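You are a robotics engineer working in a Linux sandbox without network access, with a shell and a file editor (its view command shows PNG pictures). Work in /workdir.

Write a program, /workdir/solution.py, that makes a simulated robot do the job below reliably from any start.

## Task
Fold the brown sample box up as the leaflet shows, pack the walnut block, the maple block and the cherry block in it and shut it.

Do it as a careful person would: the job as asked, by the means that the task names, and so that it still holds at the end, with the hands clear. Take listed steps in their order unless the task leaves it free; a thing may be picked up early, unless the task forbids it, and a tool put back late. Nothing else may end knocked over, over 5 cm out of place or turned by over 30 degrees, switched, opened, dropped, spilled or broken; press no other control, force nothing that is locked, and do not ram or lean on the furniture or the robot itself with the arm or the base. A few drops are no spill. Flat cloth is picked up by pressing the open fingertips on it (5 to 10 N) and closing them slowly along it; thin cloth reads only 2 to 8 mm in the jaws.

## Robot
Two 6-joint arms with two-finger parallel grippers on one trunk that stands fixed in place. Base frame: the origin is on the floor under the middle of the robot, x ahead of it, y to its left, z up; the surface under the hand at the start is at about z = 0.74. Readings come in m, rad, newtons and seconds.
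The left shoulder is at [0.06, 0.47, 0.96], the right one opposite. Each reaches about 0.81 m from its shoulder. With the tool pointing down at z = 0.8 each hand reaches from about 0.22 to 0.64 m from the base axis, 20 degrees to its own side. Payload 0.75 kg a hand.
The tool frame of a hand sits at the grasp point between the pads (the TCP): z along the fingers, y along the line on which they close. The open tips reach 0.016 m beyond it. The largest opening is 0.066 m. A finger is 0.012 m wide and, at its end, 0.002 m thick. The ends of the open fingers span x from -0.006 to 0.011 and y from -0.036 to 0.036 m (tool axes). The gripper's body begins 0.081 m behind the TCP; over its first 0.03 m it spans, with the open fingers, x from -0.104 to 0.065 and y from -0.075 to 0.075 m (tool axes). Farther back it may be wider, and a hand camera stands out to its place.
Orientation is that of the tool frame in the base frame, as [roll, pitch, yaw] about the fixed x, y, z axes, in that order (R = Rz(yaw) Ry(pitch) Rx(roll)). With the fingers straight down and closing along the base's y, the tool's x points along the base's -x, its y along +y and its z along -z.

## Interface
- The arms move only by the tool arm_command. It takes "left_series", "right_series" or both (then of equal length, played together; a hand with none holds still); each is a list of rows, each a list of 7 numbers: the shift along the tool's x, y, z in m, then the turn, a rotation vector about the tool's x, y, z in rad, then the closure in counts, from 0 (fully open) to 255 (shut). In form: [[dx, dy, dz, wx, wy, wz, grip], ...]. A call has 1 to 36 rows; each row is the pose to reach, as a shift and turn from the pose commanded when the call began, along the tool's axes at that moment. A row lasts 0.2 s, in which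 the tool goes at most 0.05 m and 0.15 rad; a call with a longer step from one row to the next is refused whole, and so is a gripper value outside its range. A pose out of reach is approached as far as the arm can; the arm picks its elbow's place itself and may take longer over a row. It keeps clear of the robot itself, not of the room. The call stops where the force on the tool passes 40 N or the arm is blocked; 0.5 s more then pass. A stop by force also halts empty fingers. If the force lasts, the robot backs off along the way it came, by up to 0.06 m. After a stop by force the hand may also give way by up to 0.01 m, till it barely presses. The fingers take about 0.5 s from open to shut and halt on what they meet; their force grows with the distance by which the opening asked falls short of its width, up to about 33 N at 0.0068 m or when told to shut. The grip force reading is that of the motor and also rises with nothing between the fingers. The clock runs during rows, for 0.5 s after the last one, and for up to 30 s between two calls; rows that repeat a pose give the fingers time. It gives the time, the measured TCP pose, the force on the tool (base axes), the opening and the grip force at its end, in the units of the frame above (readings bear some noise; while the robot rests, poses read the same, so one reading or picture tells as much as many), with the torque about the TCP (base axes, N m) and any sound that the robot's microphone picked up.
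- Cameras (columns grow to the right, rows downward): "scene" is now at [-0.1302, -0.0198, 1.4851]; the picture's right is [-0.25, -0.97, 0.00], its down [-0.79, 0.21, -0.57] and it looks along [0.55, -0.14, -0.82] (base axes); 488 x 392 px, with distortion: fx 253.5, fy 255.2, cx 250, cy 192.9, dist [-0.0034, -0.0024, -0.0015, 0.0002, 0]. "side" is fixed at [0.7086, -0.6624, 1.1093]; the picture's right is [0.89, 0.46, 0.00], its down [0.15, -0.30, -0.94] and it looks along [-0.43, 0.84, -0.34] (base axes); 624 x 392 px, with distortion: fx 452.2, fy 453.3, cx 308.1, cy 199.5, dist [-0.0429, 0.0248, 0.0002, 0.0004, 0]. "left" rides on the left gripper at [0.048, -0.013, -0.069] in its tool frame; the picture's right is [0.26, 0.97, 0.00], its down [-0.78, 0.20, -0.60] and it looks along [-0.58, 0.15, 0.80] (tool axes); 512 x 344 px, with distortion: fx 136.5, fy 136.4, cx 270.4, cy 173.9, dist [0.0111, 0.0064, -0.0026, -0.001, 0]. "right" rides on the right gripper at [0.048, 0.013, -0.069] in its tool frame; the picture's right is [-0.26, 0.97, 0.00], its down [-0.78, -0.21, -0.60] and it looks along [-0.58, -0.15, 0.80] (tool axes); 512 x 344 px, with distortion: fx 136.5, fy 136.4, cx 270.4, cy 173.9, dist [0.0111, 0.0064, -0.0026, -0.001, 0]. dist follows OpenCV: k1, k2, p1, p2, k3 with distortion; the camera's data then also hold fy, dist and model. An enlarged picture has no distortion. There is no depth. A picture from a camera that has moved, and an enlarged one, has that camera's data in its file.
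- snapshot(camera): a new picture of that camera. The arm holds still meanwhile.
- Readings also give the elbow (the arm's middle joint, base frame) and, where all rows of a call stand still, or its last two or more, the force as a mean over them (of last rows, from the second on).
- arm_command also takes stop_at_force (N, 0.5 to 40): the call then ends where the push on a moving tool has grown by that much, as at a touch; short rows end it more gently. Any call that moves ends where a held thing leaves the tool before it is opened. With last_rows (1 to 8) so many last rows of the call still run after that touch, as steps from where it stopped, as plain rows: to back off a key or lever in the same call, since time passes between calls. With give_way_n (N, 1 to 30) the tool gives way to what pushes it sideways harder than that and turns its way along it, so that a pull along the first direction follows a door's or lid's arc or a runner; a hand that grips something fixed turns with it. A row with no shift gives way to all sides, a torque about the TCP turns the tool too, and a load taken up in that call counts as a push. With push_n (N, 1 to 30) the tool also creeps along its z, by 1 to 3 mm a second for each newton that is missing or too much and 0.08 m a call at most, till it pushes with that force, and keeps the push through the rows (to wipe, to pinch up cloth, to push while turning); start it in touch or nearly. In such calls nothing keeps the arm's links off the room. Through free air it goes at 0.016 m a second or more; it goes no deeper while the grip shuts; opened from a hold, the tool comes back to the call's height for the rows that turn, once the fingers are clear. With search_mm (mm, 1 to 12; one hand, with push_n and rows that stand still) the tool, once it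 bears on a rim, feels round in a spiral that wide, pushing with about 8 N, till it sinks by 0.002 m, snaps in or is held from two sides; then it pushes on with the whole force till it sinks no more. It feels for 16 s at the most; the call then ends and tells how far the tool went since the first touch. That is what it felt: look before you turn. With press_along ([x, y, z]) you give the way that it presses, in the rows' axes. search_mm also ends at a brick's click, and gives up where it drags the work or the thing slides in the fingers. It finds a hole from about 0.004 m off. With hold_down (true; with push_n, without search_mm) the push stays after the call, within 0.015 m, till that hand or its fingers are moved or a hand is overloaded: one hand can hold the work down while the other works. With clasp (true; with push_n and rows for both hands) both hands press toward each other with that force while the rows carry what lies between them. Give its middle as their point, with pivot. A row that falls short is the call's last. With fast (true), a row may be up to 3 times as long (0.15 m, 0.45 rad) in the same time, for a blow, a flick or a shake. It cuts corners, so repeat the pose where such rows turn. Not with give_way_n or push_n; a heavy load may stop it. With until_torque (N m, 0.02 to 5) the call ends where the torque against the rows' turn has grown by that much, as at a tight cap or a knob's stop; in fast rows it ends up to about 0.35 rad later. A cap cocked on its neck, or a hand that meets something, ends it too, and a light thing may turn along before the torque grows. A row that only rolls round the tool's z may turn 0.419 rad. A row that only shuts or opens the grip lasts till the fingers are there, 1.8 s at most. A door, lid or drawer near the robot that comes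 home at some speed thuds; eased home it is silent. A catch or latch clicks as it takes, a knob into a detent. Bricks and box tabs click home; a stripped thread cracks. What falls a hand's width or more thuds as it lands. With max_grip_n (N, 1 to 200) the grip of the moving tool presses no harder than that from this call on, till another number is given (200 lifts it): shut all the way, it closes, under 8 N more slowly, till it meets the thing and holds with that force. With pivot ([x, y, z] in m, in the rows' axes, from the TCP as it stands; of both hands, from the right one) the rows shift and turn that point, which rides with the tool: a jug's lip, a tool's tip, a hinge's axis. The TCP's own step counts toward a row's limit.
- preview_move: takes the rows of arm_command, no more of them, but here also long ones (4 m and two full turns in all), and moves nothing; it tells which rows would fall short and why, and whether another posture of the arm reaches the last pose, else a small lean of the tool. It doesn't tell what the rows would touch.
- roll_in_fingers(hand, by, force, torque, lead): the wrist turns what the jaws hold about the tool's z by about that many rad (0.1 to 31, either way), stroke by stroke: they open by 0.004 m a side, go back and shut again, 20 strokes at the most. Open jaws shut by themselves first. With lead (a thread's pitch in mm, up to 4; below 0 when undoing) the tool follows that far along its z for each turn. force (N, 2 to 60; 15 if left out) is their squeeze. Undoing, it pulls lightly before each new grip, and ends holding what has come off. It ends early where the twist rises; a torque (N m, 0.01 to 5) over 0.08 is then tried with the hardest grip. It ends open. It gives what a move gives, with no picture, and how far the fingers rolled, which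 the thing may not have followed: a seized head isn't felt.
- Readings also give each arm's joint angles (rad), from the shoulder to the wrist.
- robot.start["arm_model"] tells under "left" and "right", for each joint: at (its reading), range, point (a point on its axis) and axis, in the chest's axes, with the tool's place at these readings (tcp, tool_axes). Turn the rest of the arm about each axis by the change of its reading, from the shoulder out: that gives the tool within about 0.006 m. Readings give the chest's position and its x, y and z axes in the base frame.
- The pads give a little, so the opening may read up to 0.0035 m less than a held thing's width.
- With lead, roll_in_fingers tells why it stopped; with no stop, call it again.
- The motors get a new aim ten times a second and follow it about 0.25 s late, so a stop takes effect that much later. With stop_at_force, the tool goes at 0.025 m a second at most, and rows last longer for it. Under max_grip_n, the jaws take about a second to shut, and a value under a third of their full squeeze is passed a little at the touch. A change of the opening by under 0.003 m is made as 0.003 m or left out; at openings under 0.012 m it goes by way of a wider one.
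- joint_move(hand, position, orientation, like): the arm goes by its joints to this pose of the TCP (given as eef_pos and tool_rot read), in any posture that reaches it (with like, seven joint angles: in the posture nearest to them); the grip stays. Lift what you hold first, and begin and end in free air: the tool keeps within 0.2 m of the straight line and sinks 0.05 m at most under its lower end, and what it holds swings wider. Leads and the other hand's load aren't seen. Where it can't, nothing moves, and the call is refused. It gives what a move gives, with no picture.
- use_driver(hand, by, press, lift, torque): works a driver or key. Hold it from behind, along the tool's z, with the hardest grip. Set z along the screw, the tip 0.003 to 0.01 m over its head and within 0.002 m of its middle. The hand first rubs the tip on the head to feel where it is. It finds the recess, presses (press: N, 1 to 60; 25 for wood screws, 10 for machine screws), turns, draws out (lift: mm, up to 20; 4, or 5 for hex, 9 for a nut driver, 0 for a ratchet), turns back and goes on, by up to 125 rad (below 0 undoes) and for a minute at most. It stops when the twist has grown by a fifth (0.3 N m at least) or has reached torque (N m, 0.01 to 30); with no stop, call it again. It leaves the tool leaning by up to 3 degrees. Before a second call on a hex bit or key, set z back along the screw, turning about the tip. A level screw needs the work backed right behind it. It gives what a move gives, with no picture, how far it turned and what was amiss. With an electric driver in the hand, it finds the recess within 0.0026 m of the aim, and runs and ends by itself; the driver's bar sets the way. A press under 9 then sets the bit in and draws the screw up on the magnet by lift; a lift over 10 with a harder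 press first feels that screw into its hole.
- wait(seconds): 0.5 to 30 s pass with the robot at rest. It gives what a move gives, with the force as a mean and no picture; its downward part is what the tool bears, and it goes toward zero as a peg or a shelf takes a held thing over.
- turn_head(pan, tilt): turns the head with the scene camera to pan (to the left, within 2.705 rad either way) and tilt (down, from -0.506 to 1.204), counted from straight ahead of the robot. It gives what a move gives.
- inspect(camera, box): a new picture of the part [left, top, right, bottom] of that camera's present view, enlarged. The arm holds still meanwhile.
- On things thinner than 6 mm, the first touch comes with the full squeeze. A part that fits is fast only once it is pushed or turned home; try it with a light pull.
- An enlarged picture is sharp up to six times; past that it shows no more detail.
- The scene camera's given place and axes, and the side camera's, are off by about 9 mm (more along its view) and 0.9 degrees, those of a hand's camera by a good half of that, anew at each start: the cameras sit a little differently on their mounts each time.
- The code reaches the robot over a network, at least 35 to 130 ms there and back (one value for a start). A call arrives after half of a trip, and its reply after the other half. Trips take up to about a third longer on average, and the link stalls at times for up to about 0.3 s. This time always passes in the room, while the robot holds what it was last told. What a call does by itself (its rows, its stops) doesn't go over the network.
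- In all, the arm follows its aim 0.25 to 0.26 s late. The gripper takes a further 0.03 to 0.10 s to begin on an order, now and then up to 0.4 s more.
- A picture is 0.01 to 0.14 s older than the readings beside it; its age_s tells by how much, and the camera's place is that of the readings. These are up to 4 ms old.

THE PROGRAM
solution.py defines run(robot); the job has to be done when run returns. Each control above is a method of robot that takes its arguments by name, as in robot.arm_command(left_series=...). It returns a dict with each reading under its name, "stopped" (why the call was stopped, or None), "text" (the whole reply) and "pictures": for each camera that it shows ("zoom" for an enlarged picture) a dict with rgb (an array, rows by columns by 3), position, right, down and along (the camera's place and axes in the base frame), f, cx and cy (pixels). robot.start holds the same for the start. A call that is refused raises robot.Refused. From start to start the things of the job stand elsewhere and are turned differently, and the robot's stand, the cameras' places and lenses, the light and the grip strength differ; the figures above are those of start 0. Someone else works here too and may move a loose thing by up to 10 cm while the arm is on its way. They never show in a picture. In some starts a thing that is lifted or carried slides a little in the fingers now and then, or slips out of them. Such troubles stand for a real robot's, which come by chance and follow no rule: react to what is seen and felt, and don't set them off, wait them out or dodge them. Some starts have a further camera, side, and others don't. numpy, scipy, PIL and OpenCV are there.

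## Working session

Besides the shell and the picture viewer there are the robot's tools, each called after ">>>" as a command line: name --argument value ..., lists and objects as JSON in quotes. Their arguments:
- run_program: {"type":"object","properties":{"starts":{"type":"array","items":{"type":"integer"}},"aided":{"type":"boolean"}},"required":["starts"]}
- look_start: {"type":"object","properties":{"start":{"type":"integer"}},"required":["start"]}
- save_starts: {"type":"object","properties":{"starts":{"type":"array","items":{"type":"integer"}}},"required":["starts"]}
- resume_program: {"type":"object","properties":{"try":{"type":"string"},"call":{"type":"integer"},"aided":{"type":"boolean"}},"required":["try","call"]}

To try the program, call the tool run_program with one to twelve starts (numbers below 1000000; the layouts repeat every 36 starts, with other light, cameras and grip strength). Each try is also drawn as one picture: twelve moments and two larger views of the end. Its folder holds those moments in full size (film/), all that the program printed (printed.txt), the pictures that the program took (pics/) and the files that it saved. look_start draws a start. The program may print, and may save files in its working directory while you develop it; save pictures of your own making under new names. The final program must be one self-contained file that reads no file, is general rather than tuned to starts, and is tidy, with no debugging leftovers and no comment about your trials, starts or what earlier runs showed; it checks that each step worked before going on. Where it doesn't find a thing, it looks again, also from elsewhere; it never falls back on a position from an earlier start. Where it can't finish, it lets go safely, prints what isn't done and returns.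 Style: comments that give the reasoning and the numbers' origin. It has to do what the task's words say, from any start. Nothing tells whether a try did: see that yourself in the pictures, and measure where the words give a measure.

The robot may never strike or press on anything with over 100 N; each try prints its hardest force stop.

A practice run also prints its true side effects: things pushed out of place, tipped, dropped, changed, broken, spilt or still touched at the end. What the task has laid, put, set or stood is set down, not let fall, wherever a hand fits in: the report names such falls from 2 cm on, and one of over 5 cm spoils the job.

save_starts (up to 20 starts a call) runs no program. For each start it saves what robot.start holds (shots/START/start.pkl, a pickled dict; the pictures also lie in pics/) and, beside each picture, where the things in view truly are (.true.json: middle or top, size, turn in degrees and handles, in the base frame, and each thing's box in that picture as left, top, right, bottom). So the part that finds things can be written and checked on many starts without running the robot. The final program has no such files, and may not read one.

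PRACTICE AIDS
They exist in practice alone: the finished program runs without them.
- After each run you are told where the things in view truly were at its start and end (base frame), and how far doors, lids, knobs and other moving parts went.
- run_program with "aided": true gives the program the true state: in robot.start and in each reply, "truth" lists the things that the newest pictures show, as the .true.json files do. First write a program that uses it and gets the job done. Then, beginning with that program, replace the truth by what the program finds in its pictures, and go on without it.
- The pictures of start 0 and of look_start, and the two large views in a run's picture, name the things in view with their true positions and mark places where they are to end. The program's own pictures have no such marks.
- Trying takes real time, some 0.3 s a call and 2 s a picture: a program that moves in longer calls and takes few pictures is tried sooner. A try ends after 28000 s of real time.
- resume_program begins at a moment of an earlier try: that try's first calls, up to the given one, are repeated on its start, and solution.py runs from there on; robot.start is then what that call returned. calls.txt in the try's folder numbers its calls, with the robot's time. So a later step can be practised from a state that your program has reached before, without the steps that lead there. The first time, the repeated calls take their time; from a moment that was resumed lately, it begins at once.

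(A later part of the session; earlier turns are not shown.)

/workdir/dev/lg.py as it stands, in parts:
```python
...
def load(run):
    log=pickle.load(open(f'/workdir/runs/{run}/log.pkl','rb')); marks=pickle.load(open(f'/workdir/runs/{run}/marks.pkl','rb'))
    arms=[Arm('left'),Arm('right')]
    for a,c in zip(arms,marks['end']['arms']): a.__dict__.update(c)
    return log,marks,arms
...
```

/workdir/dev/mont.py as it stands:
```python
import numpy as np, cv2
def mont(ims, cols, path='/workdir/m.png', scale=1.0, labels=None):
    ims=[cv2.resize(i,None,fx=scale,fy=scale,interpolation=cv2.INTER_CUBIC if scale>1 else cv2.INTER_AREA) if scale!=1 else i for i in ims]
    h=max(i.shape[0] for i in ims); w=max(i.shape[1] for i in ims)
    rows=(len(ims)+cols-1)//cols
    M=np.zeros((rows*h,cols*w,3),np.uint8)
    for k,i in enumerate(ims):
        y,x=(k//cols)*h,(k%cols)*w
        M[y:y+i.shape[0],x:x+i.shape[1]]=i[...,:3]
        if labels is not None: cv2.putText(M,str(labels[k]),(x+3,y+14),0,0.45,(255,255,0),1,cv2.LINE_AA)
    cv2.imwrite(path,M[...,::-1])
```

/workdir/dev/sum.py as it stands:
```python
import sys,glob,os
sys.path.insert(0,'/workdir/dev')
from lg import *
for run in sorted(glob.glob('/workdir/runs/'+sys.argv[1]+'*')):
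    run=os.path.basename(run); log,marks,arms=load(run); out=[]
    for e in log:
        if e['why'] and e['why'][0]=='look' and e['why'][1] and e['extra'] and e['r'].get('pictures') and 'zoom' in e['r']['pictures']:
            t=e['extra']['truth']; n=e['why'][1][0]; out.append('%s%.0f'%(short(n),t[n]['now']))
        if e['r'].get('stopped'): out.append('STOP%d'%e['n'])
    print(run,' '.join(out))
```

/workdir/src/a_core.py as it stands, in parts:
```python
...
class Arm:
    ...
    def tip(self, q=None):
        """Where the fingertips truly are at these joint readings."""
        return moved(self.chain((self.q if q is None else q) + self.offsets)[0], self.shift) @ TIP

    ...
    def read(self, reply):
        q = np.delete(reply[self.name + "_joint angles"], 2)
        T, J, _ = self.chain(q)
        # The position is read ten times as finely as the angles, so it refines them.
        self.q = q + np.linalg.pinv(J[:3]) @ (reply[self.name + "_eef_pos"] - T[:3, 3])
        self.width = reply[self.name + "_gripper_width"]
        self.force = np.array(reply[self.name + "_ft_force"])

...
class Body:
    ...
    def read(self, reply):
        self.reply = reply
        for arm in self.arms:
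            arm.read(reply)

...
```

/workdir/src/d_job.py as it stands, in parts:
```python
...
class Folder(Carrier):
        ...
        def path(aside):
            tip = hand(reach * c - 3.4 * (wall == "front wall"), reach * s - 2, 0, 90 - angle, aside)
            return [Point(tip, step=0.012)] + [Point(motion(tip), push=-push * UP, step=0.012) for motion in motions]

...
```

>>> run_program --starts '[2,3,6,7,8,10,11]' --aided true

```text
start 2: the program ran to its end; ended at 1205 s after 550 calls; force stops 0; side effects: none; picture: runs/044_start2/film.png
truly, at the start (base frame, m): brown sample box middle [0.291, 0.064, 0.741], turned -10.0 degrees; walnut block middle [0.483, 0.154, 0.749], turned 69.0 degrees; brown sample box inside top [0.291, 0.066, 0.743], turned -10.0 degrees; maple block middle [0.591, 0.263, 0.749], turned -83.0 degrees; cherry block middle [0.485, -0.045, 0.749], turned 130.0 degrees; brown sample box front wall middle [0.272, -0.039, 0.741], turned to -0.0 degrees (shut 90.0, open 0.0); brown sample box wall top middle [0.268, -0.064, 0.741], turned to -0.0 degrees (shut 90.0, open 0.0); brown sample box inner wall middle [0.263, -0.089, 0.741], turned to 0.0 degrees (shut 90.0, open 0.0); brown sample box right front ear middle [0.374, -0.06, 0.741], turned to -0.0 degrees (shut 90.0, open 0.0); brown sample box left front ear middle [0.17, -0.022, 0.741], turned to -0.0 degrees (shut 90.0, open 0.0); brown sample box right lid wing middle [0.421, 0.25, 0.741], turned to 0.0 degrees (shut 90.0, open 0.0); brown sample box right side middle [0.394, 0.045, 0.741], turned to 0.0 degrees (shut 90.0, open 0.0); brown sample box lid flap middle [0.344, 0.357, 0.741], turned to 0.0 degrees (shut 90.0, open 0.0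); brown sample box lid middle [0.327, 0.264, 0.741], turned to 0.0 degrees (shut 90.0, open 0.0); brown sample box left side middle [0.189, 0.083, 0.741], turned to 0.0 degrees (shut 90.0, open 0.0); brown sample box right back ear middle [0.412, 0.148, 0.741], turned to 0.0 degrees (shut 90.0, open 0.0)
truly, at the end (base frame, m): brown sample box middle [0.384, 0.003, 0.741], turned 0.0 degrees; walnut block middle [0.431, 0.009, 0.752], turned 89.0 degrees; brown sample box inside top [0.384, 0.005, 0.743], turned 0.0 degrees; maple block middle [0.35, 0.014, 0.752], turned 85.0 degrees; cherry block middle [0.387, 0.009, 0.752], turned 86.0 degrees; brown sample box wall top middle [0.383, -0.075, 0.787], turned to 87.0 degrees (shut 90.0, open 0.0); brown sample box left back ear middle [0.328, 0.082, 0.763], turned to 89.4 degrees (shut 90.0, open 0.0); brown sample box back wall middle [0.384, 0.086, 0.764], turned to 87.3 degrees (shut 90.0, open 0.0); brown sample box front wall middle [0.383, -0.078, 0.764], turned to 89.4 degrees (shut 90.0, open 0.0); brown sample box inner wall middle [0.383, -0.071, 0.765], turned to 92.1 degrees (shut 90.0, open 0.0); brown sample box lid flap middle [0.383, -0.067, 0.769], turned to 86.9 degrees (shut 90.0, open 0.0); brown sample box right back ear middle [0.44, 0.082, 0.763], turned to 89.5 degrees (shut 90.0, open 0.0); brown sample box right front ear middle [0.436, -0.075, 0.763], turned to 89.6 degrees (shut 90.0, open 0.0)
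truly, parts that move: brown sample box front wall turns from 90 (shut) to 0 (open) degrees: -0 at the start, -0 to 90.9 on the way, 89.4 at the end; brown sample box wall top turns from 90 (shut) to 0 (open) degrees: -0 at the start, -0 to 98.3 on the way, 87 at the end; brown sample box inner wall turns from 90 (shut) to 0 (open) degrees: 0 at the start, 0 to 110.4 on the way, 92.1 at the end; brown sample box right front ear turns from 90 (shut) to 0 (open) degrees: -0 at the start, -27.9 to 159.1 on the way, 89.6 at the end; brown sample box left front ear turns from 90 (shut) to 0 (open) degrees: -0 at the start, -30.8 to 166 on the way, 89.6 at the end; brown sample box right lid wing turns from 90 (shut) to 0 (open) degrees: 0 at the start, 0 to 172 on the way, 100.9 at the end; brown sample box right side turns from 90 (shut) to 0 (open) degrees: 0 at the start, 0 to 146.5 on the way, 91.1 at the end; brown sample box lid flap turns from 90 (shut) to 0 (open) degrees: 0 at the start, 0 to 132.4 on the way, 86.9 at the end
real s 1204 calls 550

start 3: the program ran to its end; ended at 1066 s after 487 calls; force stops 0; side effects: none; picture: runs/044_start3/film.png
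truly, at the start (base frame, m): brown sample box middle [0.311, -0.057, 0.741], turned -2.0 degrees; walnut block middle [0.584, 0.267, 0.749], turned -34.0 degrees; brown sample box inside top [0.311, -0.055, 0.743], turned -2.0 degrees; maple block middle [0.503, 0.118, 0.749], turned 54.0 degrees; cherry block middle [0.529, -0.192, 0.749], turned -130.0 degrees; brown sample box front wall middle [0.308, -0.161, 0.741], turned to -0.0 degrees (shut 90.0, open 0.0); brown sample box wall top middle [0.307, -0.187, 0.741], turned to -0.0 degrees (shut 90.0, open 0.0); brown sample box right front ear middle [0.412, -0.167, 0.741], turned to -0.0 degrees (shut 90.0, open 0.0); brown sample box right side middle [0.415, -0.06, 0.741], turned to 0.0 degrees (shut 90.0, open 0.0); brown sample box inner wall middle [0.306, -0.213, 0.741], turned to 0.0 degrees (shut 90.0, open 0.0); brown sample box lid middle [0.317, 0.146, 0.741], turned to 0.0 degrees (shut 90.0, open 0.0); brown sample box back wall middle [0.314, 0.047, 0.741], turned to -0.0 degrees (shut 90.0, open 0.0); brown sample box left front ear middle [0.204, -0.161, 0.741], turned to -0.0 degrees (shut 90.0, open 0.0); brown sample box left side middle [0.207, -0.054, 0.741], turned to 0.0 degrees (shut 90.0, open 0.0); brown sample box right lid wing middle [0.411, 0.146, 0.741], turned to 0.0 degrees (shut 90.0, open 0.0); brown sample box right back ear middle [0.418, 0.044, 0.741], turned to 0.0 degrees (shut 90.0, open 0.0)
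truly, at the end (base frame, m): brown sample box middle [0.383, 0.008, 0.741], turned -2.0 degrees; walnut block middle [0.428, 0.007, 0.752], turned 88.0 degrees; brown sample box inside top [0.383, 0.01, 0.743], turned -2.0 degrees; maple block middle [0.333, 0.012, 0.752], turned -92.0 degrees; cherry block middle [0.381, 0.01, 0.752], turned -92.0 degrees; brown sample box left back ear middle [0.33, 0.089, 0.764], turned to 89.4 degrees (shut 90.0, open 0.0); brown sample box back wall middle [0.386, 0.091, 0.764], turned to 87.3 degrees (shut 90.0, open 0.0); brown sample box wall top middle [0.381, -0.07, 0.787], turned to 88.8 degrees (shut 90.0, open 0.0); brown sample box right back ear middle [0.442, 0.085, 0.764], turned to 89.4 degrees (shut 90.0, open 0.0); brown sample box left front ear middle [0.328, -0.068, 0.764], turned to 89.6 degrees (shut 90.0, open 0.0); brown sample box front wall middle [0.381, -0.073, 0.764], turned to 89.4 degrees (shut 90.0, open 0.0); brown sample box inner wall middle [0.381, -0.066, 0.764], turned to 90.3 degrees (shut 90.0, open 0.0); brown sample box lid flap middle [0.381, -0.062, 0.768], turned to 86.6 degrees (shut 90.0, open 0.0); brown sample box right front ear middle [0.434, -0.072, 0.764], turned to 89.6 degrees (shut 90.0, open 0.0)
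truly, parts that move: brown sample box front wall turns from 90 (shut) to 0 (open) degrees: -0 at the start, -0 to 90.9 on the way, 89.4 at the end; brown sample box wall top turns from 90 (shut) to 0 (open) degrees: -0 at the start, -0 to 98.5 on the way, 88.8 at the end; brown sample box right front ear turns from 90 (shut) to 0 (open) degrees: -0 at the start, -27 to 162.8 on the way, 89.6 at the end; brown sample box right side turns from 90 (shut) to 0 (open) degrees: 0 at the start, 0 to 145.7 on the way, 90 at the end; brown sample box inner wall turns from 90 (shut) to 0 (open) degrees: 0 at the start, 0 to 106.7 on the way, 90.3 at the end; brown sample box lid turns from 90 (shut) to 0 (open) degrees: 0 at the start, -2.3 to 92.9 on the way, 92.9 at the end; brown sample box back wall turns from 90 (shut) to 0 (open) degrees: -0 at the start, -2.3 to 90.6 on the way, 87.3 at the end; brown sample box left front ear turns from 90 (shut) to 0 (open) degrees: -0 at the start, -69.1 to 165.8 on the way, 89.6 at the end
real s 1060 calls 487

start 6: the program ran to its end; ended at 1083 s after 477 calls; force stops 0; side effects: none; picture: runs/044_start6/film.png
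truly, at the start (base frame, m): brown sample box middle [0.304, 0.015, 0.741], turned -20.0 degrees; walnut block middle [0.526, 0.192, 0.749], turned 70.0 degrees; brown sample box inside top [0.305, 0.017, 0.743], turned -20.0 degrees; maple block middle [0.524, 0.056, 0.749], turned -168.0 degrees; cherry block middle [0.576, -0.135, 0.749], turned -18.0 degrees; brown sample box right front ear middle [0.366, -0.121, 0.741], turned to -0.0 degrees (shut 90.0, open 0.0); brown sample box front wall middle [0.269, -0.083, 0.741], turned to -0.0 degrees (shut 90.0, open 0.0); brown sample box wall top middle [0.26, -0.107, 0.741], turned to -0.0 degrees (shut 90.0, open 0.0); brown sample box inner wall middle [0.251, -0.131, 0.741], turned to 0.0 degrees (shut 90.0, open 0.0); brown sample box right side middle [0.402, -0.02, 0.741], turned to 0.0 degrees (shut 90.0, open 0.0); brown sample box lid middle [0.373, 0.206, 0.741], turned to 0.0 degrees (shut 90.0, open 0.0); brown sample box left front ear middle [0.17, -0.05, 0.741], turned to -0.0 degrees (shut 90.0, open 0.0); brown sample box left lid wing middle [0.286, 0.241, 0.741], turned to 0.0 degrees (shut 90.0, open 0.0); brown sample box lid flap middle [0.405, 0.295, 0.741], turned to 0.0 degrees (shut 90.0, open 0.0); brown sample box back wall middle [0.34, 0.113, 0.741], turned to -0.0 degrees (shut 90.0, open 0.0); brown sample box right lid wing middle [0.463, 0.177, 0.741], turned to 0.0 degrees (shut 90.0, open 0.0)
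truly, at the end (base frame, m): brown sample box middle [0.39, 0.013, 0.741], turned -1.0 degrees; walnut block middle [0.436, 0.013, 0.752], turned -90.0 degrees; brown sample box inside top [0.391, 0.015, 0.743], turned -1.0 degrees; maple block middle [0.346, 0.014, 0.752], turned 89.0 degrees; cherry block middle [0.39, 0.014, 0.752], turned -91.0 degrees; brown sample box left back ear middle [0.336, 0.092, 0.763], turned to 89.4 degrees (shut 90.0, open 0.0); brown sample box back wall middle [0.391, 0.096, 0.764], turned to 87.3 degrees (shut 90.0, open 0.0); brown sample box wall top middle [0.39, -0.066, 0.787], turned to 86.2 degrees (shut 90.0, open 0.0); brown sample box right back ear middle [0.447, 0.091, 0.764], turned to 89.4 degrees (shut 90.0, open 0.0); brown sample box left front ear middle [0.337, -0.065, 0.764], turned to 89.6 degrees (shut 90.0, open 0.0); brown sample box front wall middle [0.39, -0.069, 0.764], turned to 89.4 degrees (shut 90.0, open 0.0); brown sample box inner wall middle [0.39, -0.062, 0.765], turned to 92.9 degrees (shut 90.0, open 0.0); brown sample box lid flap middle [0.39, -0.057, 0.766], turned to 86.1 degrees (shut 90.0, open 0.0); brown sample box right front ear middle [0.442, -0.066, 0.764], turned to 89.6 degrees (shut 90.0, open 0.0)
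truly, parts that move: brown sample box right front ear turns from 90 (shut) to 0 (open) degrees: -0 at the start, -27.9 to 164.3 on the way, 89.6 at the end; brown sample box front wall turns from 90 (shut) to 0 (open) degrees: -0 at the start, -0 to 91.4 on the way, 89.4 at the end; brown sample box wall top turns from 90 (shut) to 0 (open) degrees: -0 at the start, -0 to 94.5 on the way, 86.2 at the end; brown sample box inner wall turns from 90 (shut) to 0 (open) degrees: 0 at the start, 0 to 110 on the way, 92.9 at the end; brown sample box right side turns from 90 (shut) to 0 (open) degrees: 0 at the start, 0 to 146.4 on the way, 90.6 at the end; brown sample box lid turns from 90 (shut) to 0 (open) degrees: 0 at the start, -2.1 to 93.5 on the way, 93.5 at the end; brown sample box left front ear turns from 90 (shut) to 0 (open) degrees: -0 at the start, -54.8 to 162.2 on the way, 89.6 at the end; brown sample box left lid wing turns from 90 (shut) to 0 (open) degrees: 0 at the start, 0 to 169.3 on the way, 101.1 at the end
real s 1090 calls 477

start 7: the program ran to its end; ended at 1147 s after 518 calls; force stops 0; side effects: none; picture: runs/044_start7/film.png
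truly, at the start (base frame, m): brown sample box middle [0.33, 0.088, 0.741], turned 9.0 degrees; walnut block middle [0.491, 0.333, 0.749], turned -2.0 degrees; brown sample box inside top [0.329, 0.09, 0.743], turned 9.0 degrees; maple block middle [0.527, 0.207, 0.749], turned -79.0 degrees; cherry block middle [0.539, 0.007, 0.749], turned -150.0 degrees; brown sample box left front ear middle [0.244, -0.034, 0.741], turned to -0.0 degrees (shut 90.0, open 0.0); brown sample box front wall middle [0.346, -0.015, 0.741], turned to -0.0 degrees (shut 90.0, open 0.0); brown sample box wall top middle [0.35, -0.04, 0.741], turned to -0.0 degrees (shut 90.0, open 0.0); brown sample box inner wall middle [0.355, -0.065, 0.741], turned to 0.0 degrees (shut 90.0, open 0.0); brown sample box left side middle [0.227, 0.072, 0.741], turned to 0.0 degrees (shut 90.0, open 0.0); brown sample box right front ear middle [0.449, -0.001, 0.741], turned to -0.0 degrees (shut 90.0, open 0.0); brown sample box right lid wing middle [0.39, 0.307, 0.741], turned to 0.0 degrees (shut 90.0, open 0.0); brown sample box lid middle [0.297, 0.289, 0.741], turned to 0.0 degrees (shut 90.0, open 0.0); brown sample box right side middle [0.433, 0.105, 0.741], turned to 0.0 degrees (shut 90.0, open 0.0); brown sample box lid flap middle [0.282, 0.382, 0.741], turned to 0.0 degrees (shut 90.0, open 0.0); brown sample box left back ear middle [0.211, 0.174, 0.741], turned to 0.0 degrees (shut 90.0, open 0.0)
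truly, at the end (base frame, m): brown sample box middle [0.381, 0.005, 0.741], turned -2.0 degrees; walnut block middle [0.428, 0.003, 0.752], turned 86.0 degrees; brown sample box inside top [0.381, 0.006, 0.743], turned -2.0 degrees; maple block middle [0.333, 0.01, 0.752], turned 87.0 degrees; cherry block middle [0.381, 0.008, 0.752], turned -93.0 degrees; brown sample box left back ear middle [0.328, 0.085, 0.764], turned to 89.4 degrees (shut 90.0, open 0.0); brown sample box wall top middle [0.379, -0.074, 0.787], turned to 89.1 degrees (shut 90.0, open 0.0); brown sample box back wall middle [0.384, 0.087, 0.764], turned to 87.2 degrees (shut 90.0, open 0.0); brown sample box left front ear middle [0.326, -0.072, 0.764], turned to 89.6 degrees (shut 90.0, open 0.0); brown sample box front wall middle [0.378, -0.077, 0.764], turned to 89.3 degrees (shut 90.0, open 0.0); brown sample box inner wall middle [0.379, -0.07, 0.764], turned to 90.0 degrees (shut 90.0, open 0.0); brown sample box lid flap middle [0.379, -0.065, 0.768], turned to 86.8 degrees (shut 90.0, open 0.0); brown sample box right back ear middle [0.44, 0.081, 0.764], turned to 89.4 degrees (shut 90.0, open 0.0); brown sample box right front ear middle [0.431, -0.075, 0.764], turned to 89.6 degrees (shut 90.0, open 0.0)
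truly, parts that move: brown sample box left front ear turns from 90 (shut) to 0 (open) degrees: -0 at the start, -55.6 to 163.9 on the way, 89.6 at the end; brown sample box front wall turns from 90 (shut) to 0 (open) degrees: -0 at the start, -0 to 91.2 on the way, 89.3 at the end; brown sample box wall top turns from 90 (shut) to 0 (open) degrees: -0 at the start, -0 to 95.6 on the way, 89.1 at the end; brown sample box inner wall turns from 90 (shut) to 0 (open) degrees: 0 at the start, 0 to 109.8 on the way, 90 at the end; brown sample box left side turns from 90 (shut) to 0 (open) degrees: 0 at the start, 0 to 153.5 on the way, 90.4 at the end; brown sample box right front ear turns from 90 (shut) to 0 (open) degrees: -0 at the start, -32 to 160 on the way, 89.6 at the end; brown sample box right lid wing turns from 90 (shut) to 0 (open) degrees: 0 at the start, 0 to 172 on the way, 101.1 at the end; brown sample box lid turns from 90 (shut) to 0 (open) degrees: 0 at the start, -2.1 to 92.7 on the way, 92.7 at the end
real s 1164 calls 518

start 8: the program ran to its end; ended at 1155 s after 541 calls; force stops 2, the hardest at 40 N; side effects: none; picture: runs/044_start8/film.png
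truly, at the start (base frame, m): brown sample box middle [0.295, -0.061, 0.741], turned 22.0 degrees; walnut block middle [0.485, 0.214, 0.749], turned 110.0 degrees; brown sample box inside top [0.294, -0.059, 0.743], turned 22.0 degrees; maple block middle [0.535, 0.028, 0.749], turned -162.0 degrees; cherry block middle [0.531, -0.069, 0.749], turned 8.0 degrees; brown sample box right lid wing middle [0.303, 0.166, 0.741], turned to 0.0 degrees (shut 90.0, open 0.0); brown sample box right back ear middle [0.352, 0.075, 0.741], turned to 0.0 degrees (shut 90.0, open 0.0); brown sample box lid middle [0.217, 0.127, 0.741], turned to -0.0 degrees (shut 90.0, open 0.0); brown sample box back wall middle [0.255, 0.035, 0.741], turned to -0.0 degrees (shut 90.0, open 0.0); brown sample box left side middle [0.199, -0.101, 0.741], turned to 0.0 degrees (shut 90.0, open 0.0); brown sample box lid flap middle [0.181, 0.214, 0.741], turned to 0.0 degrees (shut 90.0, open 0.0); brown sample box front wall middle [0.335, -0.157, 0.741], turned to -0.0 degrees (shut 90.0, open 0.0); brown sample box wall top middle [0.345, -0.181, 0.741], turned to -0.0 degrees (shut 90.0, open 0.0); brown sample box left front ear middle [0.24, -0.199, 0.741], turned to -0.0 degrees (shut 90.0, open 0.0); brown sample box inner wall middle [0.355, -0.205, 0.741], turned to 0.0 degrees (shut 90.0, open 0.0); brown sample box right side middle [0.391, -0.021, 0.741], turned to 0.0 degrees (shut 90.0, open 0.0)
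truly, at the end (base frame, m): brown sample box middle [0.383, 0.016, 0.741], turned 0.0 degrees; walnut block middle [0.429, 0.017, 0.752], turned -90.0 degrees; brown sample box inside top [0.383, 0.018, 0.743], turned 0.0 degrees; maple block middle [0.335, 0.018, 0.752], turned -91.0 degrees; cherry block middle [0.382, 0.019, 0.752], turned 90.0 degrees; brown sample box left back ear middle [0.328, 0.095, 0.763], turned to 89.4 degrees (shut 90.0, open 0.0); brown sample box back wall middle [0.383, 0.099, 0.764], turned to 87.2 degrees (shut 90.0, open 0.0); brown sample box wall top middle [0.383, -0.063, 0.787], turned to 86.0 degrees (shut 90.0, open 0.0); brown sample box left front ear middle [0.33, -0.062, 0.763], turned to 89.6 degrees (shut 90.0, open 0.0); brown sample box front wall middle [0.383, -0.066, 0.764], turned to 89.4 degrees (shut 90.0, open 0.0); brown sample box right back ear middle [0.439, 0.094, 0.764], turned to 89.4 degrees (shut 90.0, open 0.0); brown sample box inner wall middle [0.383, -0.059, 0.765], turned to 93.1 degrees (shut 90.0, open 0.0); brown sample box lid flap middle [0.383, -0.054, 0.769], turned to 86.9 degrees (shut 90.0, open 0.0); brown sample box right front ear middle [0.436, -0.063, 0.764], turned to 89.6 degrees (shut 90.0, open 0.0)
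truly, parts that move: brown sample box right lid wing turns from 90 (shut) to 0 (open) degrees: 0 at the start, 0 to 172 on the way, 101.1 at the end; brown sample box right back ear turns from 90 (shut) to 0 (open) degrees: 0 at the start, -20 to 160 on the way, 89.4 at the end; brown sample box lid turns from 90 (shut) to 0 (open) degrees: -0 at the start, -1.8 to 92.6 on the way, 92.6 at the end; brown sample box back wall turns from 90 (shut) to 0 (open) degrees: -0 at the start, -2.5 to 90.6 on the way, 87.2 at the end; brown sample box left side turns from 90 (shut) to 0 (open) degrees: 0 at the start, 0 to 153.3 on the way, 91.2 at the end; brown sample box lid flap turns from 90 (shut) to 0 (open) degrees: 0 at the start, 0 to 129.7 on the way, 86.9 at the end; brown sample box front wall turns from 90 (shut) to 0 (open) degrees: -0 at the start, -0 to 91.2 on the way, 89.4 at the end; brown sample box wall top turns from 90 (shut) to 0 (open) degrees: -0 at the start, -0 to 97.3 on the way, 86 at the end
real s 1145 calls 541

start 10: the program ran to its end; ended at 1079 s after 480 calls; force stops 0; side effects: none; picture: runs/044_start10/film.png
truly, at the start (base frame, m): brown sample box middle [0.298, 0.118, 0.741], turned 10.0 degrees; walnut block middle [0.491, 0.189, 0.749], turned 42.0 degrees; brown sample box inside top [0.297, 0.12, 0.743], turned 10.0 degrees; maple block middle [0.522, 0.017, 0.749], turned 81.0 degrees; cherry block middle [0.469, -0.121, 0.749], turned 111.0 degrees; brown sample box right back ear middle [0.381, 0.239, 0.741], turned to 0.0 degrees (shut 90.0, open 0.0); brown sample box right lid wing middle [0.354, 0.338, 0.741], turned to 0.0 degrees (shut 90.0, open 0.0); brown sample box back wall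 middle [0.279, 0.221, 0.741], turned to -0.0 degrees (shut 90.0, open 0.0); brown sample box right side middle [0.4, 0.137, 0.741], turned to 0.0 degrees (shut 90.0, open 0.0); brown sample box lid middle [0.261, 0.319, 0.741], turned to 0.0 degrees (shut 90.0, open 0.0); brown sample box inner wall middle [0.325, -0.035, 0.741], turned to 0.0 degrees (shut 90.0, open 0.0); brown sample box wall top middle [0.321, -0.01, 0.741], turned to -0.0 degrees (shut 90.0, open 0.0); brown sample box front wall middle [0.316, 0.016, 0.741], turned to -0.0 degrees (shut 90.0, open 0.0); brown sample box left front ear middle [0.214, -0.005, 0.741], turned to -0.0 degrees (shut 90.0, open 0.0); brown sample box left back ear middle [0.177, 0.202, 0.741], turned to 0.0 degrees (shut 90.0, open 0.0); brown sample box right front ear middle [0.419, 0.032, 0.741], turned to -0.0 degrees (shut 90.0, open 0.0)
truly, at the end (base frame, m): brown sample box middle [0.389, 0.008, 0.741], turned 0.0 degrees; walnut block middle [0.439, 0.006, 0.752], turned -91.0 degrees; brown sample box inside top [0.389, 0.01, 0.743], turned 0.0 degrees; maple block middle [0.34, 0.009, 0.752], turned -92.0 degrees; cherry block middle [0.389, 0.008, 0.752], turned 89.0 degrees; brown sample box left back ear middle [0.334, 0.086, 0.763], turned to 92.1 degrees (shut 90.0, open 0.0); brown sample box back wall middle [0.39, 0.091, 0.764], turned to 87.5 degrees (shut 90.0, open 0.0); brown sample box wall top middle [0.389, -0.07, 0.787], turned to 78.1 degrees (shut 90.0, open 0.0); brown sample box left front ear middle [0.336, -0.07, 0.763], turned to 89.6 degrees (shut 90.0, open 0.0); brown sample box front wall middle [0.389, -0.074, 0.764], turned to 89.5 degrees (shut 90.0, open 0.0); brown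 sample box right back ear middle [0.446, 0.085, 0.764], turned to 91.6 degrees (shut 90.0, open 0.0); brown sample box inner wall middle [0.389, -0.066, 0.766], turned to 100.8 degrees (shut 90.0, open 0.0); brown sample box lid flap middle [0.389, -0.062, 0.765], turned to 86.1 degrees (shut 90.0, open 0.0); brown sample box right front ear middle [0.442, -0.071, 0.764], turned to 89.6 degrees (shut 90.0, open 0.0)
truly, parts that move: brown sample box right back ear turns from 90 (shut) to 0 (open) degrees: 0 at the start, -12.6 to 162.7 on the way, 91.6 at the end; brown sample box right lid wing turns from 90 (shut) to 0 (open) degrees: 0 at the start, 0 to 172 on the way, 101.1 at the end; brown sample box back wall turns from 90 (shut) to 0 (open) degrees: -0 at the start, -2 to 90.6 on the way, 87.5 at the end; brown sample box right side turns from 90 (shut) to 0 (open) degrees: 0 at the start, 0 to 140.5 on the way, 88.6 at the end; brown sample box lid turns from 90 (shut) to 0 (open) degrees: 0 at the start, -1.9 to 93.6 on the way, 93.6 at the end; brown sample box inner wall turns from 90 (shut) to 0 (open) degrees: 0 at the start, -0.1 to 117.6 on the way, 100.8 at the end; brown sample box wall top turns from 90 (shut) to 0 (open) degrees: -0 at the start, -0 to 80.5 on the way, 78.1 at the end; brown sample box front wall turns from 90 (shut) to 0 (open) degrees: -0 at the start, -0 to 91.3 on the way, 89.5 at the end
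real s 1079 calls 480

start 11: the program ran to its end; ended at 1088 s after 491 calls; force stops 0; side effects: none; picture: runs/044_start11/film.png
truly, at the start (base frame, m): brown sample box middle [0.344, 0.081, 0.741], turned -6.0 degrees; walnut block middle [0.532, 0.178, 0.749], turned -61.0 degrees; brown sample box inside top [0.344, 0.083, 0.743], turned -6.0 degrees; maple block middle [0.558, 0.007, 0.749], turned -42.0 degrees; cherry block middle [0.516, -0.171, 0.749], turned 30.0 degrees; brown sample box inner wall middle [0.328, -0.073, 0.741], turned to 0.0 degrees (shut 90.0, open 0.0); brown sample box right front ear middle [0.436, -0.036, 0.741], turned to -0.0 degrees (shut 90.0, open 0.0); brown sample box wall top middle [0.33, -0.048, 0.741], turned to -0.0 degrees (shut 90.0, open 0.0); brown sample box front wall middle [0.333, -0.022, 0.741], turned to -0.0 degrees (shut 90.0, open 0.0); brown sample box back wall middle [0.355, 0.185, 0.741], turned to -0.0 degrees (shut 90.0, open 0.0); brown sample box lid middle [0.365, 0.283, 0.741], turned to 0.0 degrees (shut 90.0, open 0.0); brown sample box left back ear middle [0.252, 0.195, 0.741], turned to 0.0 degrees (shut 90.0, open 0.0); brown sample box right back ear middle [0.458, 0.173, 0.741], turned to 0.0 degrees (shut 90.0, open 0.0); brown sample box left lid wing middle [0.272, 0.296, 0.741], turned to 0.0 degrees (shut 90.0, open 0.0); brown sample box right lid wing middle [0.459, 0.276, 0.741], turned to 0.0 degrees (shut 90.0, open 0.0); brown sample box left front ear middle [0.229, -0.014, 0.741], turned to -0.0 degrees (shut 90.0, open 0.0)
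truly, at the end (base frame, m): brown sample box middle [0.391, 0.012, 0.741], turned -1.0 degrees; walnut block middle [0.437, 0.015, 0.752], turned 90.0 degrees; brown sample box inside top [0.391, 0.014, 0.743], turned -1.0 degrees; maple block middle [0.354, 0.017, 0.752], turned 89.0 degrees; cherry block middle [0.39, 0.014, 0.752], turned 89.0 degrees; brown sample box left back ear middle [0.336, 0.091, 0.763], turned to 89.4 degrees (shut 90.0, open 0.0); brown sample box back wall middle [0.392, 0.095, 0.764], turned to 87.3 degrees (shut 90.0, open 0.0); brown sample box wall top middle [0.39, -0.067, 0.787], turned to 87.1 degrees (shut 90.0, open 0.0); brown sample box right back ear middle [0.448, 0.09, 0.764], turned to 89.4 degrees (shut 90.0, open 0.0); brown sample box left front ear middle [0.337, -0.066, 0.764], turned to 89.6 degrees (shut 90.0, open 0.0); brown sample box front wall middle [0.39, -0.07, 0.764], turned to 89.4 degrees (shut 90.0, open 0.0); brown sample box inner wall middle [0.39, -0.063, 0.765], turned to 92.0 degrees (shut 90.0, open 0.0); brown sample box lid flap middle [0.39, -0.058, 0.767], turned to 86.2 degrees (shut 90.0, open 0.0); brown sample box right front ear middle [0.443, -0.067, 0.764], turned to 89.6 degrees (shut 90.0, open 0.0); brown sample box lid middle [0.391, 0.019, 0.786], turned to 93.4 degrees (shut 90.0, open 0.0)
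truly, parts that move: brown sample box inner wall turns from 90 (shut) to 0 (open) degrees: 0 at the start, 0 to 108 on the way, 92 at the end; brown sample box right front ear turns from 90 (shut) to 0 (open) degrees: -0 at the start, -24.7 to 164.4 on the way, 89.6 at the end; brown sample box wall top turns from 90 (shut) to 0 (open) degrees: -0 at the start, -0 to 98.3 on the way, 87.1 at the end; brown sample box front wall turns from 90 (shut) to 0 (open) degrees: -0 at the start, -0 to 90.6 on the way, 89.4 at the end; brown sample box back wall turns from 90 (shut) to 0 (open) degrees: -0 at the start, -2.4 to 90.6 on the way, 87.3 at the end; brown sample box lid turns from 90 (shut) to 0 (open) degrees: 0 at the start, -2.2 to 93.4 on the way, 93.4 at the end; brown sample box left back ear turns from 90 (shut) to 0 (open) degrees: 0 at the start, -41.9 to 165 on the way, 89.4 at the end; brown sample box right back ear turns from 90 (shut) to 0 (open) degrees: 0 at the start, -24.7 to 159.7 on the way, 89.4 at the end
real s 1090 calls 491
```

```bash
cd /workdir
python3 dev/sum.py 044; for s in 2 3 6 7 8 10 11; do echo "#### $s"; grep -i "setback\|  !" runs/044_start$s/out.txt | cut -c1-150; done; python3 dev/lg.py 044_start10 r "front wall" 250 290 | tail -12 | cut -c1-130
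```

```text
044_start10 fs9 fs84 ns11 ns91 ns86 nfe92 fs83 ffe94 ns86 nbe93 fs83 fbe93 fw6 fw42 iw98 nW8 fW8 nW100 fW101 flap9 flap67 bw15 bw42 lid94
044_start11 fs10 fs86 ns11 ns90 ns86 nfe93 fs85 ffe94 ns85 nbe94 fs85 fbe91 fw6 fw42 iw90 nW8 fW8 nW100 fW101 flap9 flap67 bw15 bw42 lid93
044_start2 STOP109 fs10 fs88 ns12 ns88 ns86 nfe95 fs84 ffe91 ns85 nbe95 fs84 fbe94 fw6 fw41 iw89 nW7 fW8 nW41 nW103 fW101 flap9 flap67 bw15 bw42 lid93
044_start3 fs10 fs87 ns12 ns94 ns87 nfe95 fs84 ffe93 ns86 nbe93 fs84 fbe92 fw6 fw42 STOP278 iw90 nW8 fW8 nW100 fW101 flap9 flap67 bw15 bw42 lid93
044_start6 fs10 fs87 ns11 ns92 ns86 nfe93 fs85 ffe94 ns85 nbe93 fs85 fbe94 fw6 fw42 iw91 nW8 fW8 nW101 fW101 flap9 flap67 bw15 bw42 lid94
044_start7 fs10 fs88 ns11 ns92 ns86 nfe94 fs86 ffe91 ns86 nbe92 fs85 fbe92 fw6 fw42 iw88 nW8 fW8 nW42 nW103 fW101 flap8 flap69 bw15 bw41 lid93
044_start8 STOP92 STOP95 STOP100 STOP111 fs10 fs85 ns11 ns92 ns86 nfe94 fs84 ffe96 ns86 nbe94 fs83 fbe91 fw6 fw42 iw92 nW8 fW8 nW42 nW103 fW101 flap9 flap65 bw15 bw41 lid93
#### 2
  ! 109 clear_table ['stopped in row 6 (right hand): the held thing left the tool; the commanded pose is now the measured one']
setback: stopped in row 6 (right hand): the held thing left the tool; the commanded pose is now the measured one
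  ! 326 front_roll ['heard: click, click']
#### 3
  ! 278 front_roll ['stopped in row 12 (right hand): the held thing left the tool; the commanded pose is now the measured one']
  ! 285 front_roll ['heard: click, click']
#### 6
  ! 286 front_roll ['heard: click, click']
#### 7
  ! 292 front_roll ['heard: click, click']
setback: the maple block is not in the fingers
#### 8
  ! 92 clear_table ['stopped in row 8 (left hand): the force on the tool passed its limit at 40 N (the readings are from after the stop); the commande
  ! 95 clear_table ['stopped (left hand): the held thing left the tool; the commanded pose is now the measured one']
setback: stopped in row 8 (left hand): the force on the tool passed its limit at 40 N (the readings are from after the stop); the commanded pose is no
  ! 100 clear_table ['stopped in row 1 (left hand): the force on the tool passed its limit at 40 N (the readings are from after the stop); the command
  ! 111 clear_table ['stopped in row 6 (right hand): the held thing left the tool; the commanded pose is now the measured one']
setback: stopped in row 6 (right hand): the held thing left the tool; the commanded pose is now the measured one
  ! 317 front_roll ['heard: click, click']
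#### 10
  ! 272 front_roll ['heard: click, click']
#### 11
  ! 290 front_roll ['heard: click, click']
272 6 in [-3.  3.] out [6. 3.] w 9.0 cmd 0.0 g 6.5 F [-5.9 -6.3 -5.1] M [0.29, -0.26, -0.06]
273 3 in [-13.4   2.9] out [16.5  3.1] w 29.9 cmd 30.0 g 0.0 F [ 4.2  3.2 -2.9] M [-0.1, 0.05, 0.02]
274 9 in [-15.9 107.1] out [ 14.  107.4] w 29.9 cmd 30.0 g 0.0 F [-1.3 -2.5 -9.5] M [0.28, -0.14, 0.0]
275 18 in [262.2 260.1] out [292.1 260.2] w 29.9 cmd 30.0 g 0.0 F [12.2  5.2  3.5] M [-0.03, -0.27, -0.02]
277 14 in [-81.2  93.3] out [-81.2  93.9] w 33.1 cmd 33.9 g 0.1 F [ -8.3 -17.2   1.9] M [-0.37, 0.04, 0.02]
279 6 in [-83.1  22.8] out [-82.9  21.9] w 33.1 cmd 33.9 g 0.0 F [1.9 3.3 5.5] M [-0.34, 0.05, 0.03]
280 5 in [-81.5  19.9] out [-81.5  19.8] w 2.0 cmd 0.0 g 26.3 F [2.2 4.  4.1] M [-0.24, 0.23, -0.02]
281 6 in [-17.9  20.1] out [-17.8  20.1] w 2.0 cmd 0.0 g 26.2 F [ 8.1 15.5 -7.7] M [-0.16, 0.25, -0.1]
282 7 in [-15.6  54. ] out [-13.8  53.3] w 33.9 cmd 33.9 g 0.1 F [-2.  -1.3 -9.2] M [0.22, -0.26, 0.07]
283 5 in [-16.6  89.4] out [-14.8  88.9] w 33.9 cmd 33.9 g 0.1 F [-1.8 -2.2 -9.4] M [0.21, -0.27, 0.1]
284 15 in [255.5 259. ] out [289.4 258.9] w 33.9 cmd 33.9 g 0.0 F [13.2  5.   3.7] M [0.09, -0.32, 0.07]
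290 15 in [-131.3   92.4] out [-131.3   93.1] w 33.9 cmd 33.9 g 0.1 F [-20.  -20.9   0.1] M [-0.36, 0.17, -0.03]
```

```bash
cd /workdir && sed -n '/== clear_table/,/MARK clear_table/p' runs/044_start8/out.txt | cut -c1-130 | tail -22;  sed -n '/== pack/,/MARK pack/p' runs/044_start7/out.txt | cut -c1-130; grep -n "wt=\|iw=" runs/044_start10/out.txt | cut -c1-150; python3 dev/lg.py 044_start10 r "front wall" 260 272 | cut -c1-130; python3 - <<'E'
import sys
sys.path.insert(0,'/workdir/dev')
from lg import *
log,marks,arms=load('044_start8')
for e in log:
    if 86<=e['n']<=103 and e['call'] in('arm_command','joint_move'):
        arms[0].read(e['r']); print(e['n'],e['call'][:5],len(e['args'].get('left_series',[])),arms[0].tip()[:3,3].round(3),'w%.0f'%(arms[0].width*1e3),arms[0].force,arms[0].q.round(2))
E
```

```text
    blocks 67 [('w', 0.383, 0.002, 0.752, 180), ('m', 0.539, 0.022, 0.749, -162), ('c', 0.405, -0.351, 0.749, -2)]
      held w r w34.8 [2. 1. 5.] 0
      held w r w34.8 [6. 2. 6.] 0
    blocks 79 [('w', 0.407, -0.429, 0.749, 180), ('m', 0.539, 0.022, 0.749, -162), ('c', 0.405, -0.351, 0.749, -2)]
    blocks 86 [('w', 0.407, -0.429, 0.749, 180), ('m', 0.506, 0.051, 0.749, -161), ('c', 0.405, -0.351, 0.749, -2)]
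      held m l w34.8 [-1.  3.  3.] 0
  ! 92 clear_table ['stopped in row 8 (left hand): the force on the tool passed its limit at 40 N (the readings are from after the
      held m l w34.8 [-1.  3.  3.] 4
  ! 95 clear_table ['stopped (left hand): the held thing left the tool; the commanded pose is now the measured one']
setback: stopped in row 8 (left hand): the force on the tool passed its limit at 40 N (the readings are from after the stop); the 
  ! 100 clear_table ['stopped in row 1 (left hand): the force on the tool passed its limit at 40 N (the readings are from after th
    blocks 105 [('w', 0.407, -0.429, 0.749, 180), ('m', 0.503, 0.053, 0.749, -139), ('c', 0.405, -0.351, 0.749, -2)]
      held m r w35.2 [-2.  1.  1.] 0
  ! 111 clear_table ['stopped in row 6 (right hand): the held thing left the tool; the commanded pose is now the measured one']
      held m r w0.0 [-45.  47. -27.] 0
setback: stopped in row 6 (right hand): the held thing left the tool; the commanded pose is now the measured one
    blocks 119 [('w', 0.407, -0.429, 0.749, 180), ('m', 0.501, 0.049, 0.749, -132), ('c', 0.405, -0.351, 0.749, -2)]
      held m r w35.2 [-2.  0.  0.] 0
      held m r w35.2 [2. 5. 3.] 31
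    blocks 131 [('w', 0.407, -0.429, 0.749, 180), ('m', 0.665, -0.296, 0.749, -179), ('c', 0.405, -0.351, 0.749, -2)]
    blocks 138 [('w', 0.407, -0.429, 0.749, 180), ('m', 0.62, -0.31, 0.749, -179), ('c', 0.405, -0.351, 0.749, -2)]
MARK clear_table 138 t 206
== pack
    blocks 445 [('w', 0.53, -0.341, 0.749, 0), ('m', 0.532, -0.422, 0.749, 0), ('c', 0.402, -0.35, 0.749, 179)]
      held w r w35.0 [-1. -1.  2.] 0
      held w r w35.0 [ 0. -1.  2.] 0
      held w r w35.0 [-0. -2.  3.] 1
    blocks 460 [('w', 0.433, 0.013, 0.752, 89), ('m', 0.532, -0.422, 0.749, 0), ('c', 0.402, -0.35, 0.749, 179)]
      held m r w0.0 [93. 33.  2.] 0
setback: the maple block is not in the fingers
    blocks 471 [('w', 0.433, 0.013, 0.752, 89), ('m', 0.625, -0.392, 0.749, 1), ('c', 0.402, -0.35, 0.749, 179)]
      held m r w35.0 [ 1. -1.  5.] 0
      held m r w35.0 [-0.  1.  7.] 1
      held m r w35.0 [-0.  1.  6.] 0
    blocks 486 [('w', 0.428, 0.012, 0.752, 88), ('m', 0.347, 0.015, 0.752, 90), ('c', 0.402, -0.35, 0.749, 179)]
      held c r w35.0 [ 1. -1.  5.] 0
      held c r w35.0 [ 1. -0.  4.] 0
      held c r w35.0 [-0. -1.  4.] 0
    blocks 501 [('w', 0.434, 0.012, 0.752, 86), ('m', 0.339, 0.016, 0.752, 88), ('c', 0.387, 0.015, 0.752, -92)]
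MARK pack 501 t 1069
48:    look 276 inner wall [0.39, -0.049] y-3 t0 fw=89 wt=80 iw=98 fs?=89 ns=89 ffe=90 nfe=90
60:    look 369 flap [0.393, -0.132] y-1 t0 wt=78 iw=101 flap=9
262 7 in [ 79.8 116.6] out [117.1 103. ] w 39.7 cmd 40.1 g 0.0 F [-12.3  -6.6   2.1] M [-0.18, 0.25, 0.12]
263 36 in [ 1.7 78. ] out [38.9 64.3] w 39.7 cmd 40.1 g 0.0 F [-14.8 -11.9   1.8] M [0.19, -0.26, -0.07]
264 9 in [-31.9  47.6] out [ 5.3 34. ] w 39.7 cmd 40.1 g 0.1 F [-12.  -12.9  11.7] M [0.16, 0.41, 0.08]
265 12 in [-24.8   6.6] out [3.  6.8] w 27.8 cmd 27.4 g 2.9 F [3.5 3.9 7.6] M [-0.26, 0.3, -0.03]
266 6 in [-4.9  3.7] out [3.5 3.7] w 8.4 cmd 0.0 g 29.8 F [ 16.6  19.7 -12.5] M [-0.27, 0.09, -0.11]
267 6 in [-5.2  3.1] out [3.5 3.1] w 8.7 cmd 0.0 g 8.8 F [14.3 15.4 -2.2] M [-0.21, 0.26, -0.04]
272 6 in [-3.  3.] out [6. 3.] w 9.0 cmd 0.0 g 6.5 F [-5.9 -6.3 -5.1] M [0.29, -0.26, -0.06]
87 arm_c 26 [0.506 0.053 0.818] w66 [-23.1  25.5   1.6] [ 0.82  1.07  0.57 -0.22  1.46 -1.97]
89 arm_c 8 [0.506 0.052 0.748] w66 [ 3.7 -3.7  4.7] [ 0.82  1.15  0.65 -0.23  1.3  -1.93]
90 arm_c 5 [0.506 0.052 0.746] w35 [ 20.3 -22.8   7.3] [ 0.82  1.15  0.66 -0.23  1.3  -1.94]
92 arm_c 36 [0.5   0.047 0.774] w35 [-20.6  22.8  -0.4] [ 0.83  1.12  0.64 -0.2   1.36 -1.58]
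94 arm_c 3 [0.505 0.043 0.803] w26 [ 12.3 -14.   -6.9] [ 0.82  1.08  0.62 -0.19  1.38 -1.58]
95 joint 0 [0.505 0.043 0.804] w0 [-20.8  23.1  -0.5] [ 0.82  1.08  0.61 -0.19  1.39 -1.58]
96 arm_c 4 [0.511 0.048 0.783] w0 [-0.2  0.4  4.2] [ 0.82  1.09  0.66 -0.23  1.32 -1.94]
97 arm_c 7 [0.515 0.045 0.759] w0 [ 8.3 -9.4 14.3] [ 0.82  1.14  0.64 -0.24  1.27 -1.93]
98 arm_c 3 [0.515 0.041 0.76 ] w40 [-17.7  17.6  12.3] [ 0.83  1.14  0.64 -0.24  1.26 -1.93]
99 arm_c 5 [0.51  0.046 0.786] w41 [ 27.2 -28.4  -5.4] [ 0.82  1.09  0.65 -0.22  1.33 -1.95]
100 arm_c 4 [0.51  0.046 0.789] w41 [-20.6  22.8   0.1] [ 0.82  1.09  0.64 -0.22  1.34 -1.95]
101 arm_c 3 [0.514 0.041 0.81 ] w52 [ 14.5 -17.4  -6.5] [ 0.82  1.05  0.65 -0.22  1.33 -1.95]
102 joint 0 [0.511 0.045 0.814] w52 [-19.5  20.   -2.3] [ 0.82  1.06  0.63 -0.22  1.38 -1.96]
103 joint 0 [0.51  0.045 0.814] w52 [-10.9  10.8  -1.5] [ 0.82  1.05  0.63 -0.22  1.38 -1.96]
```

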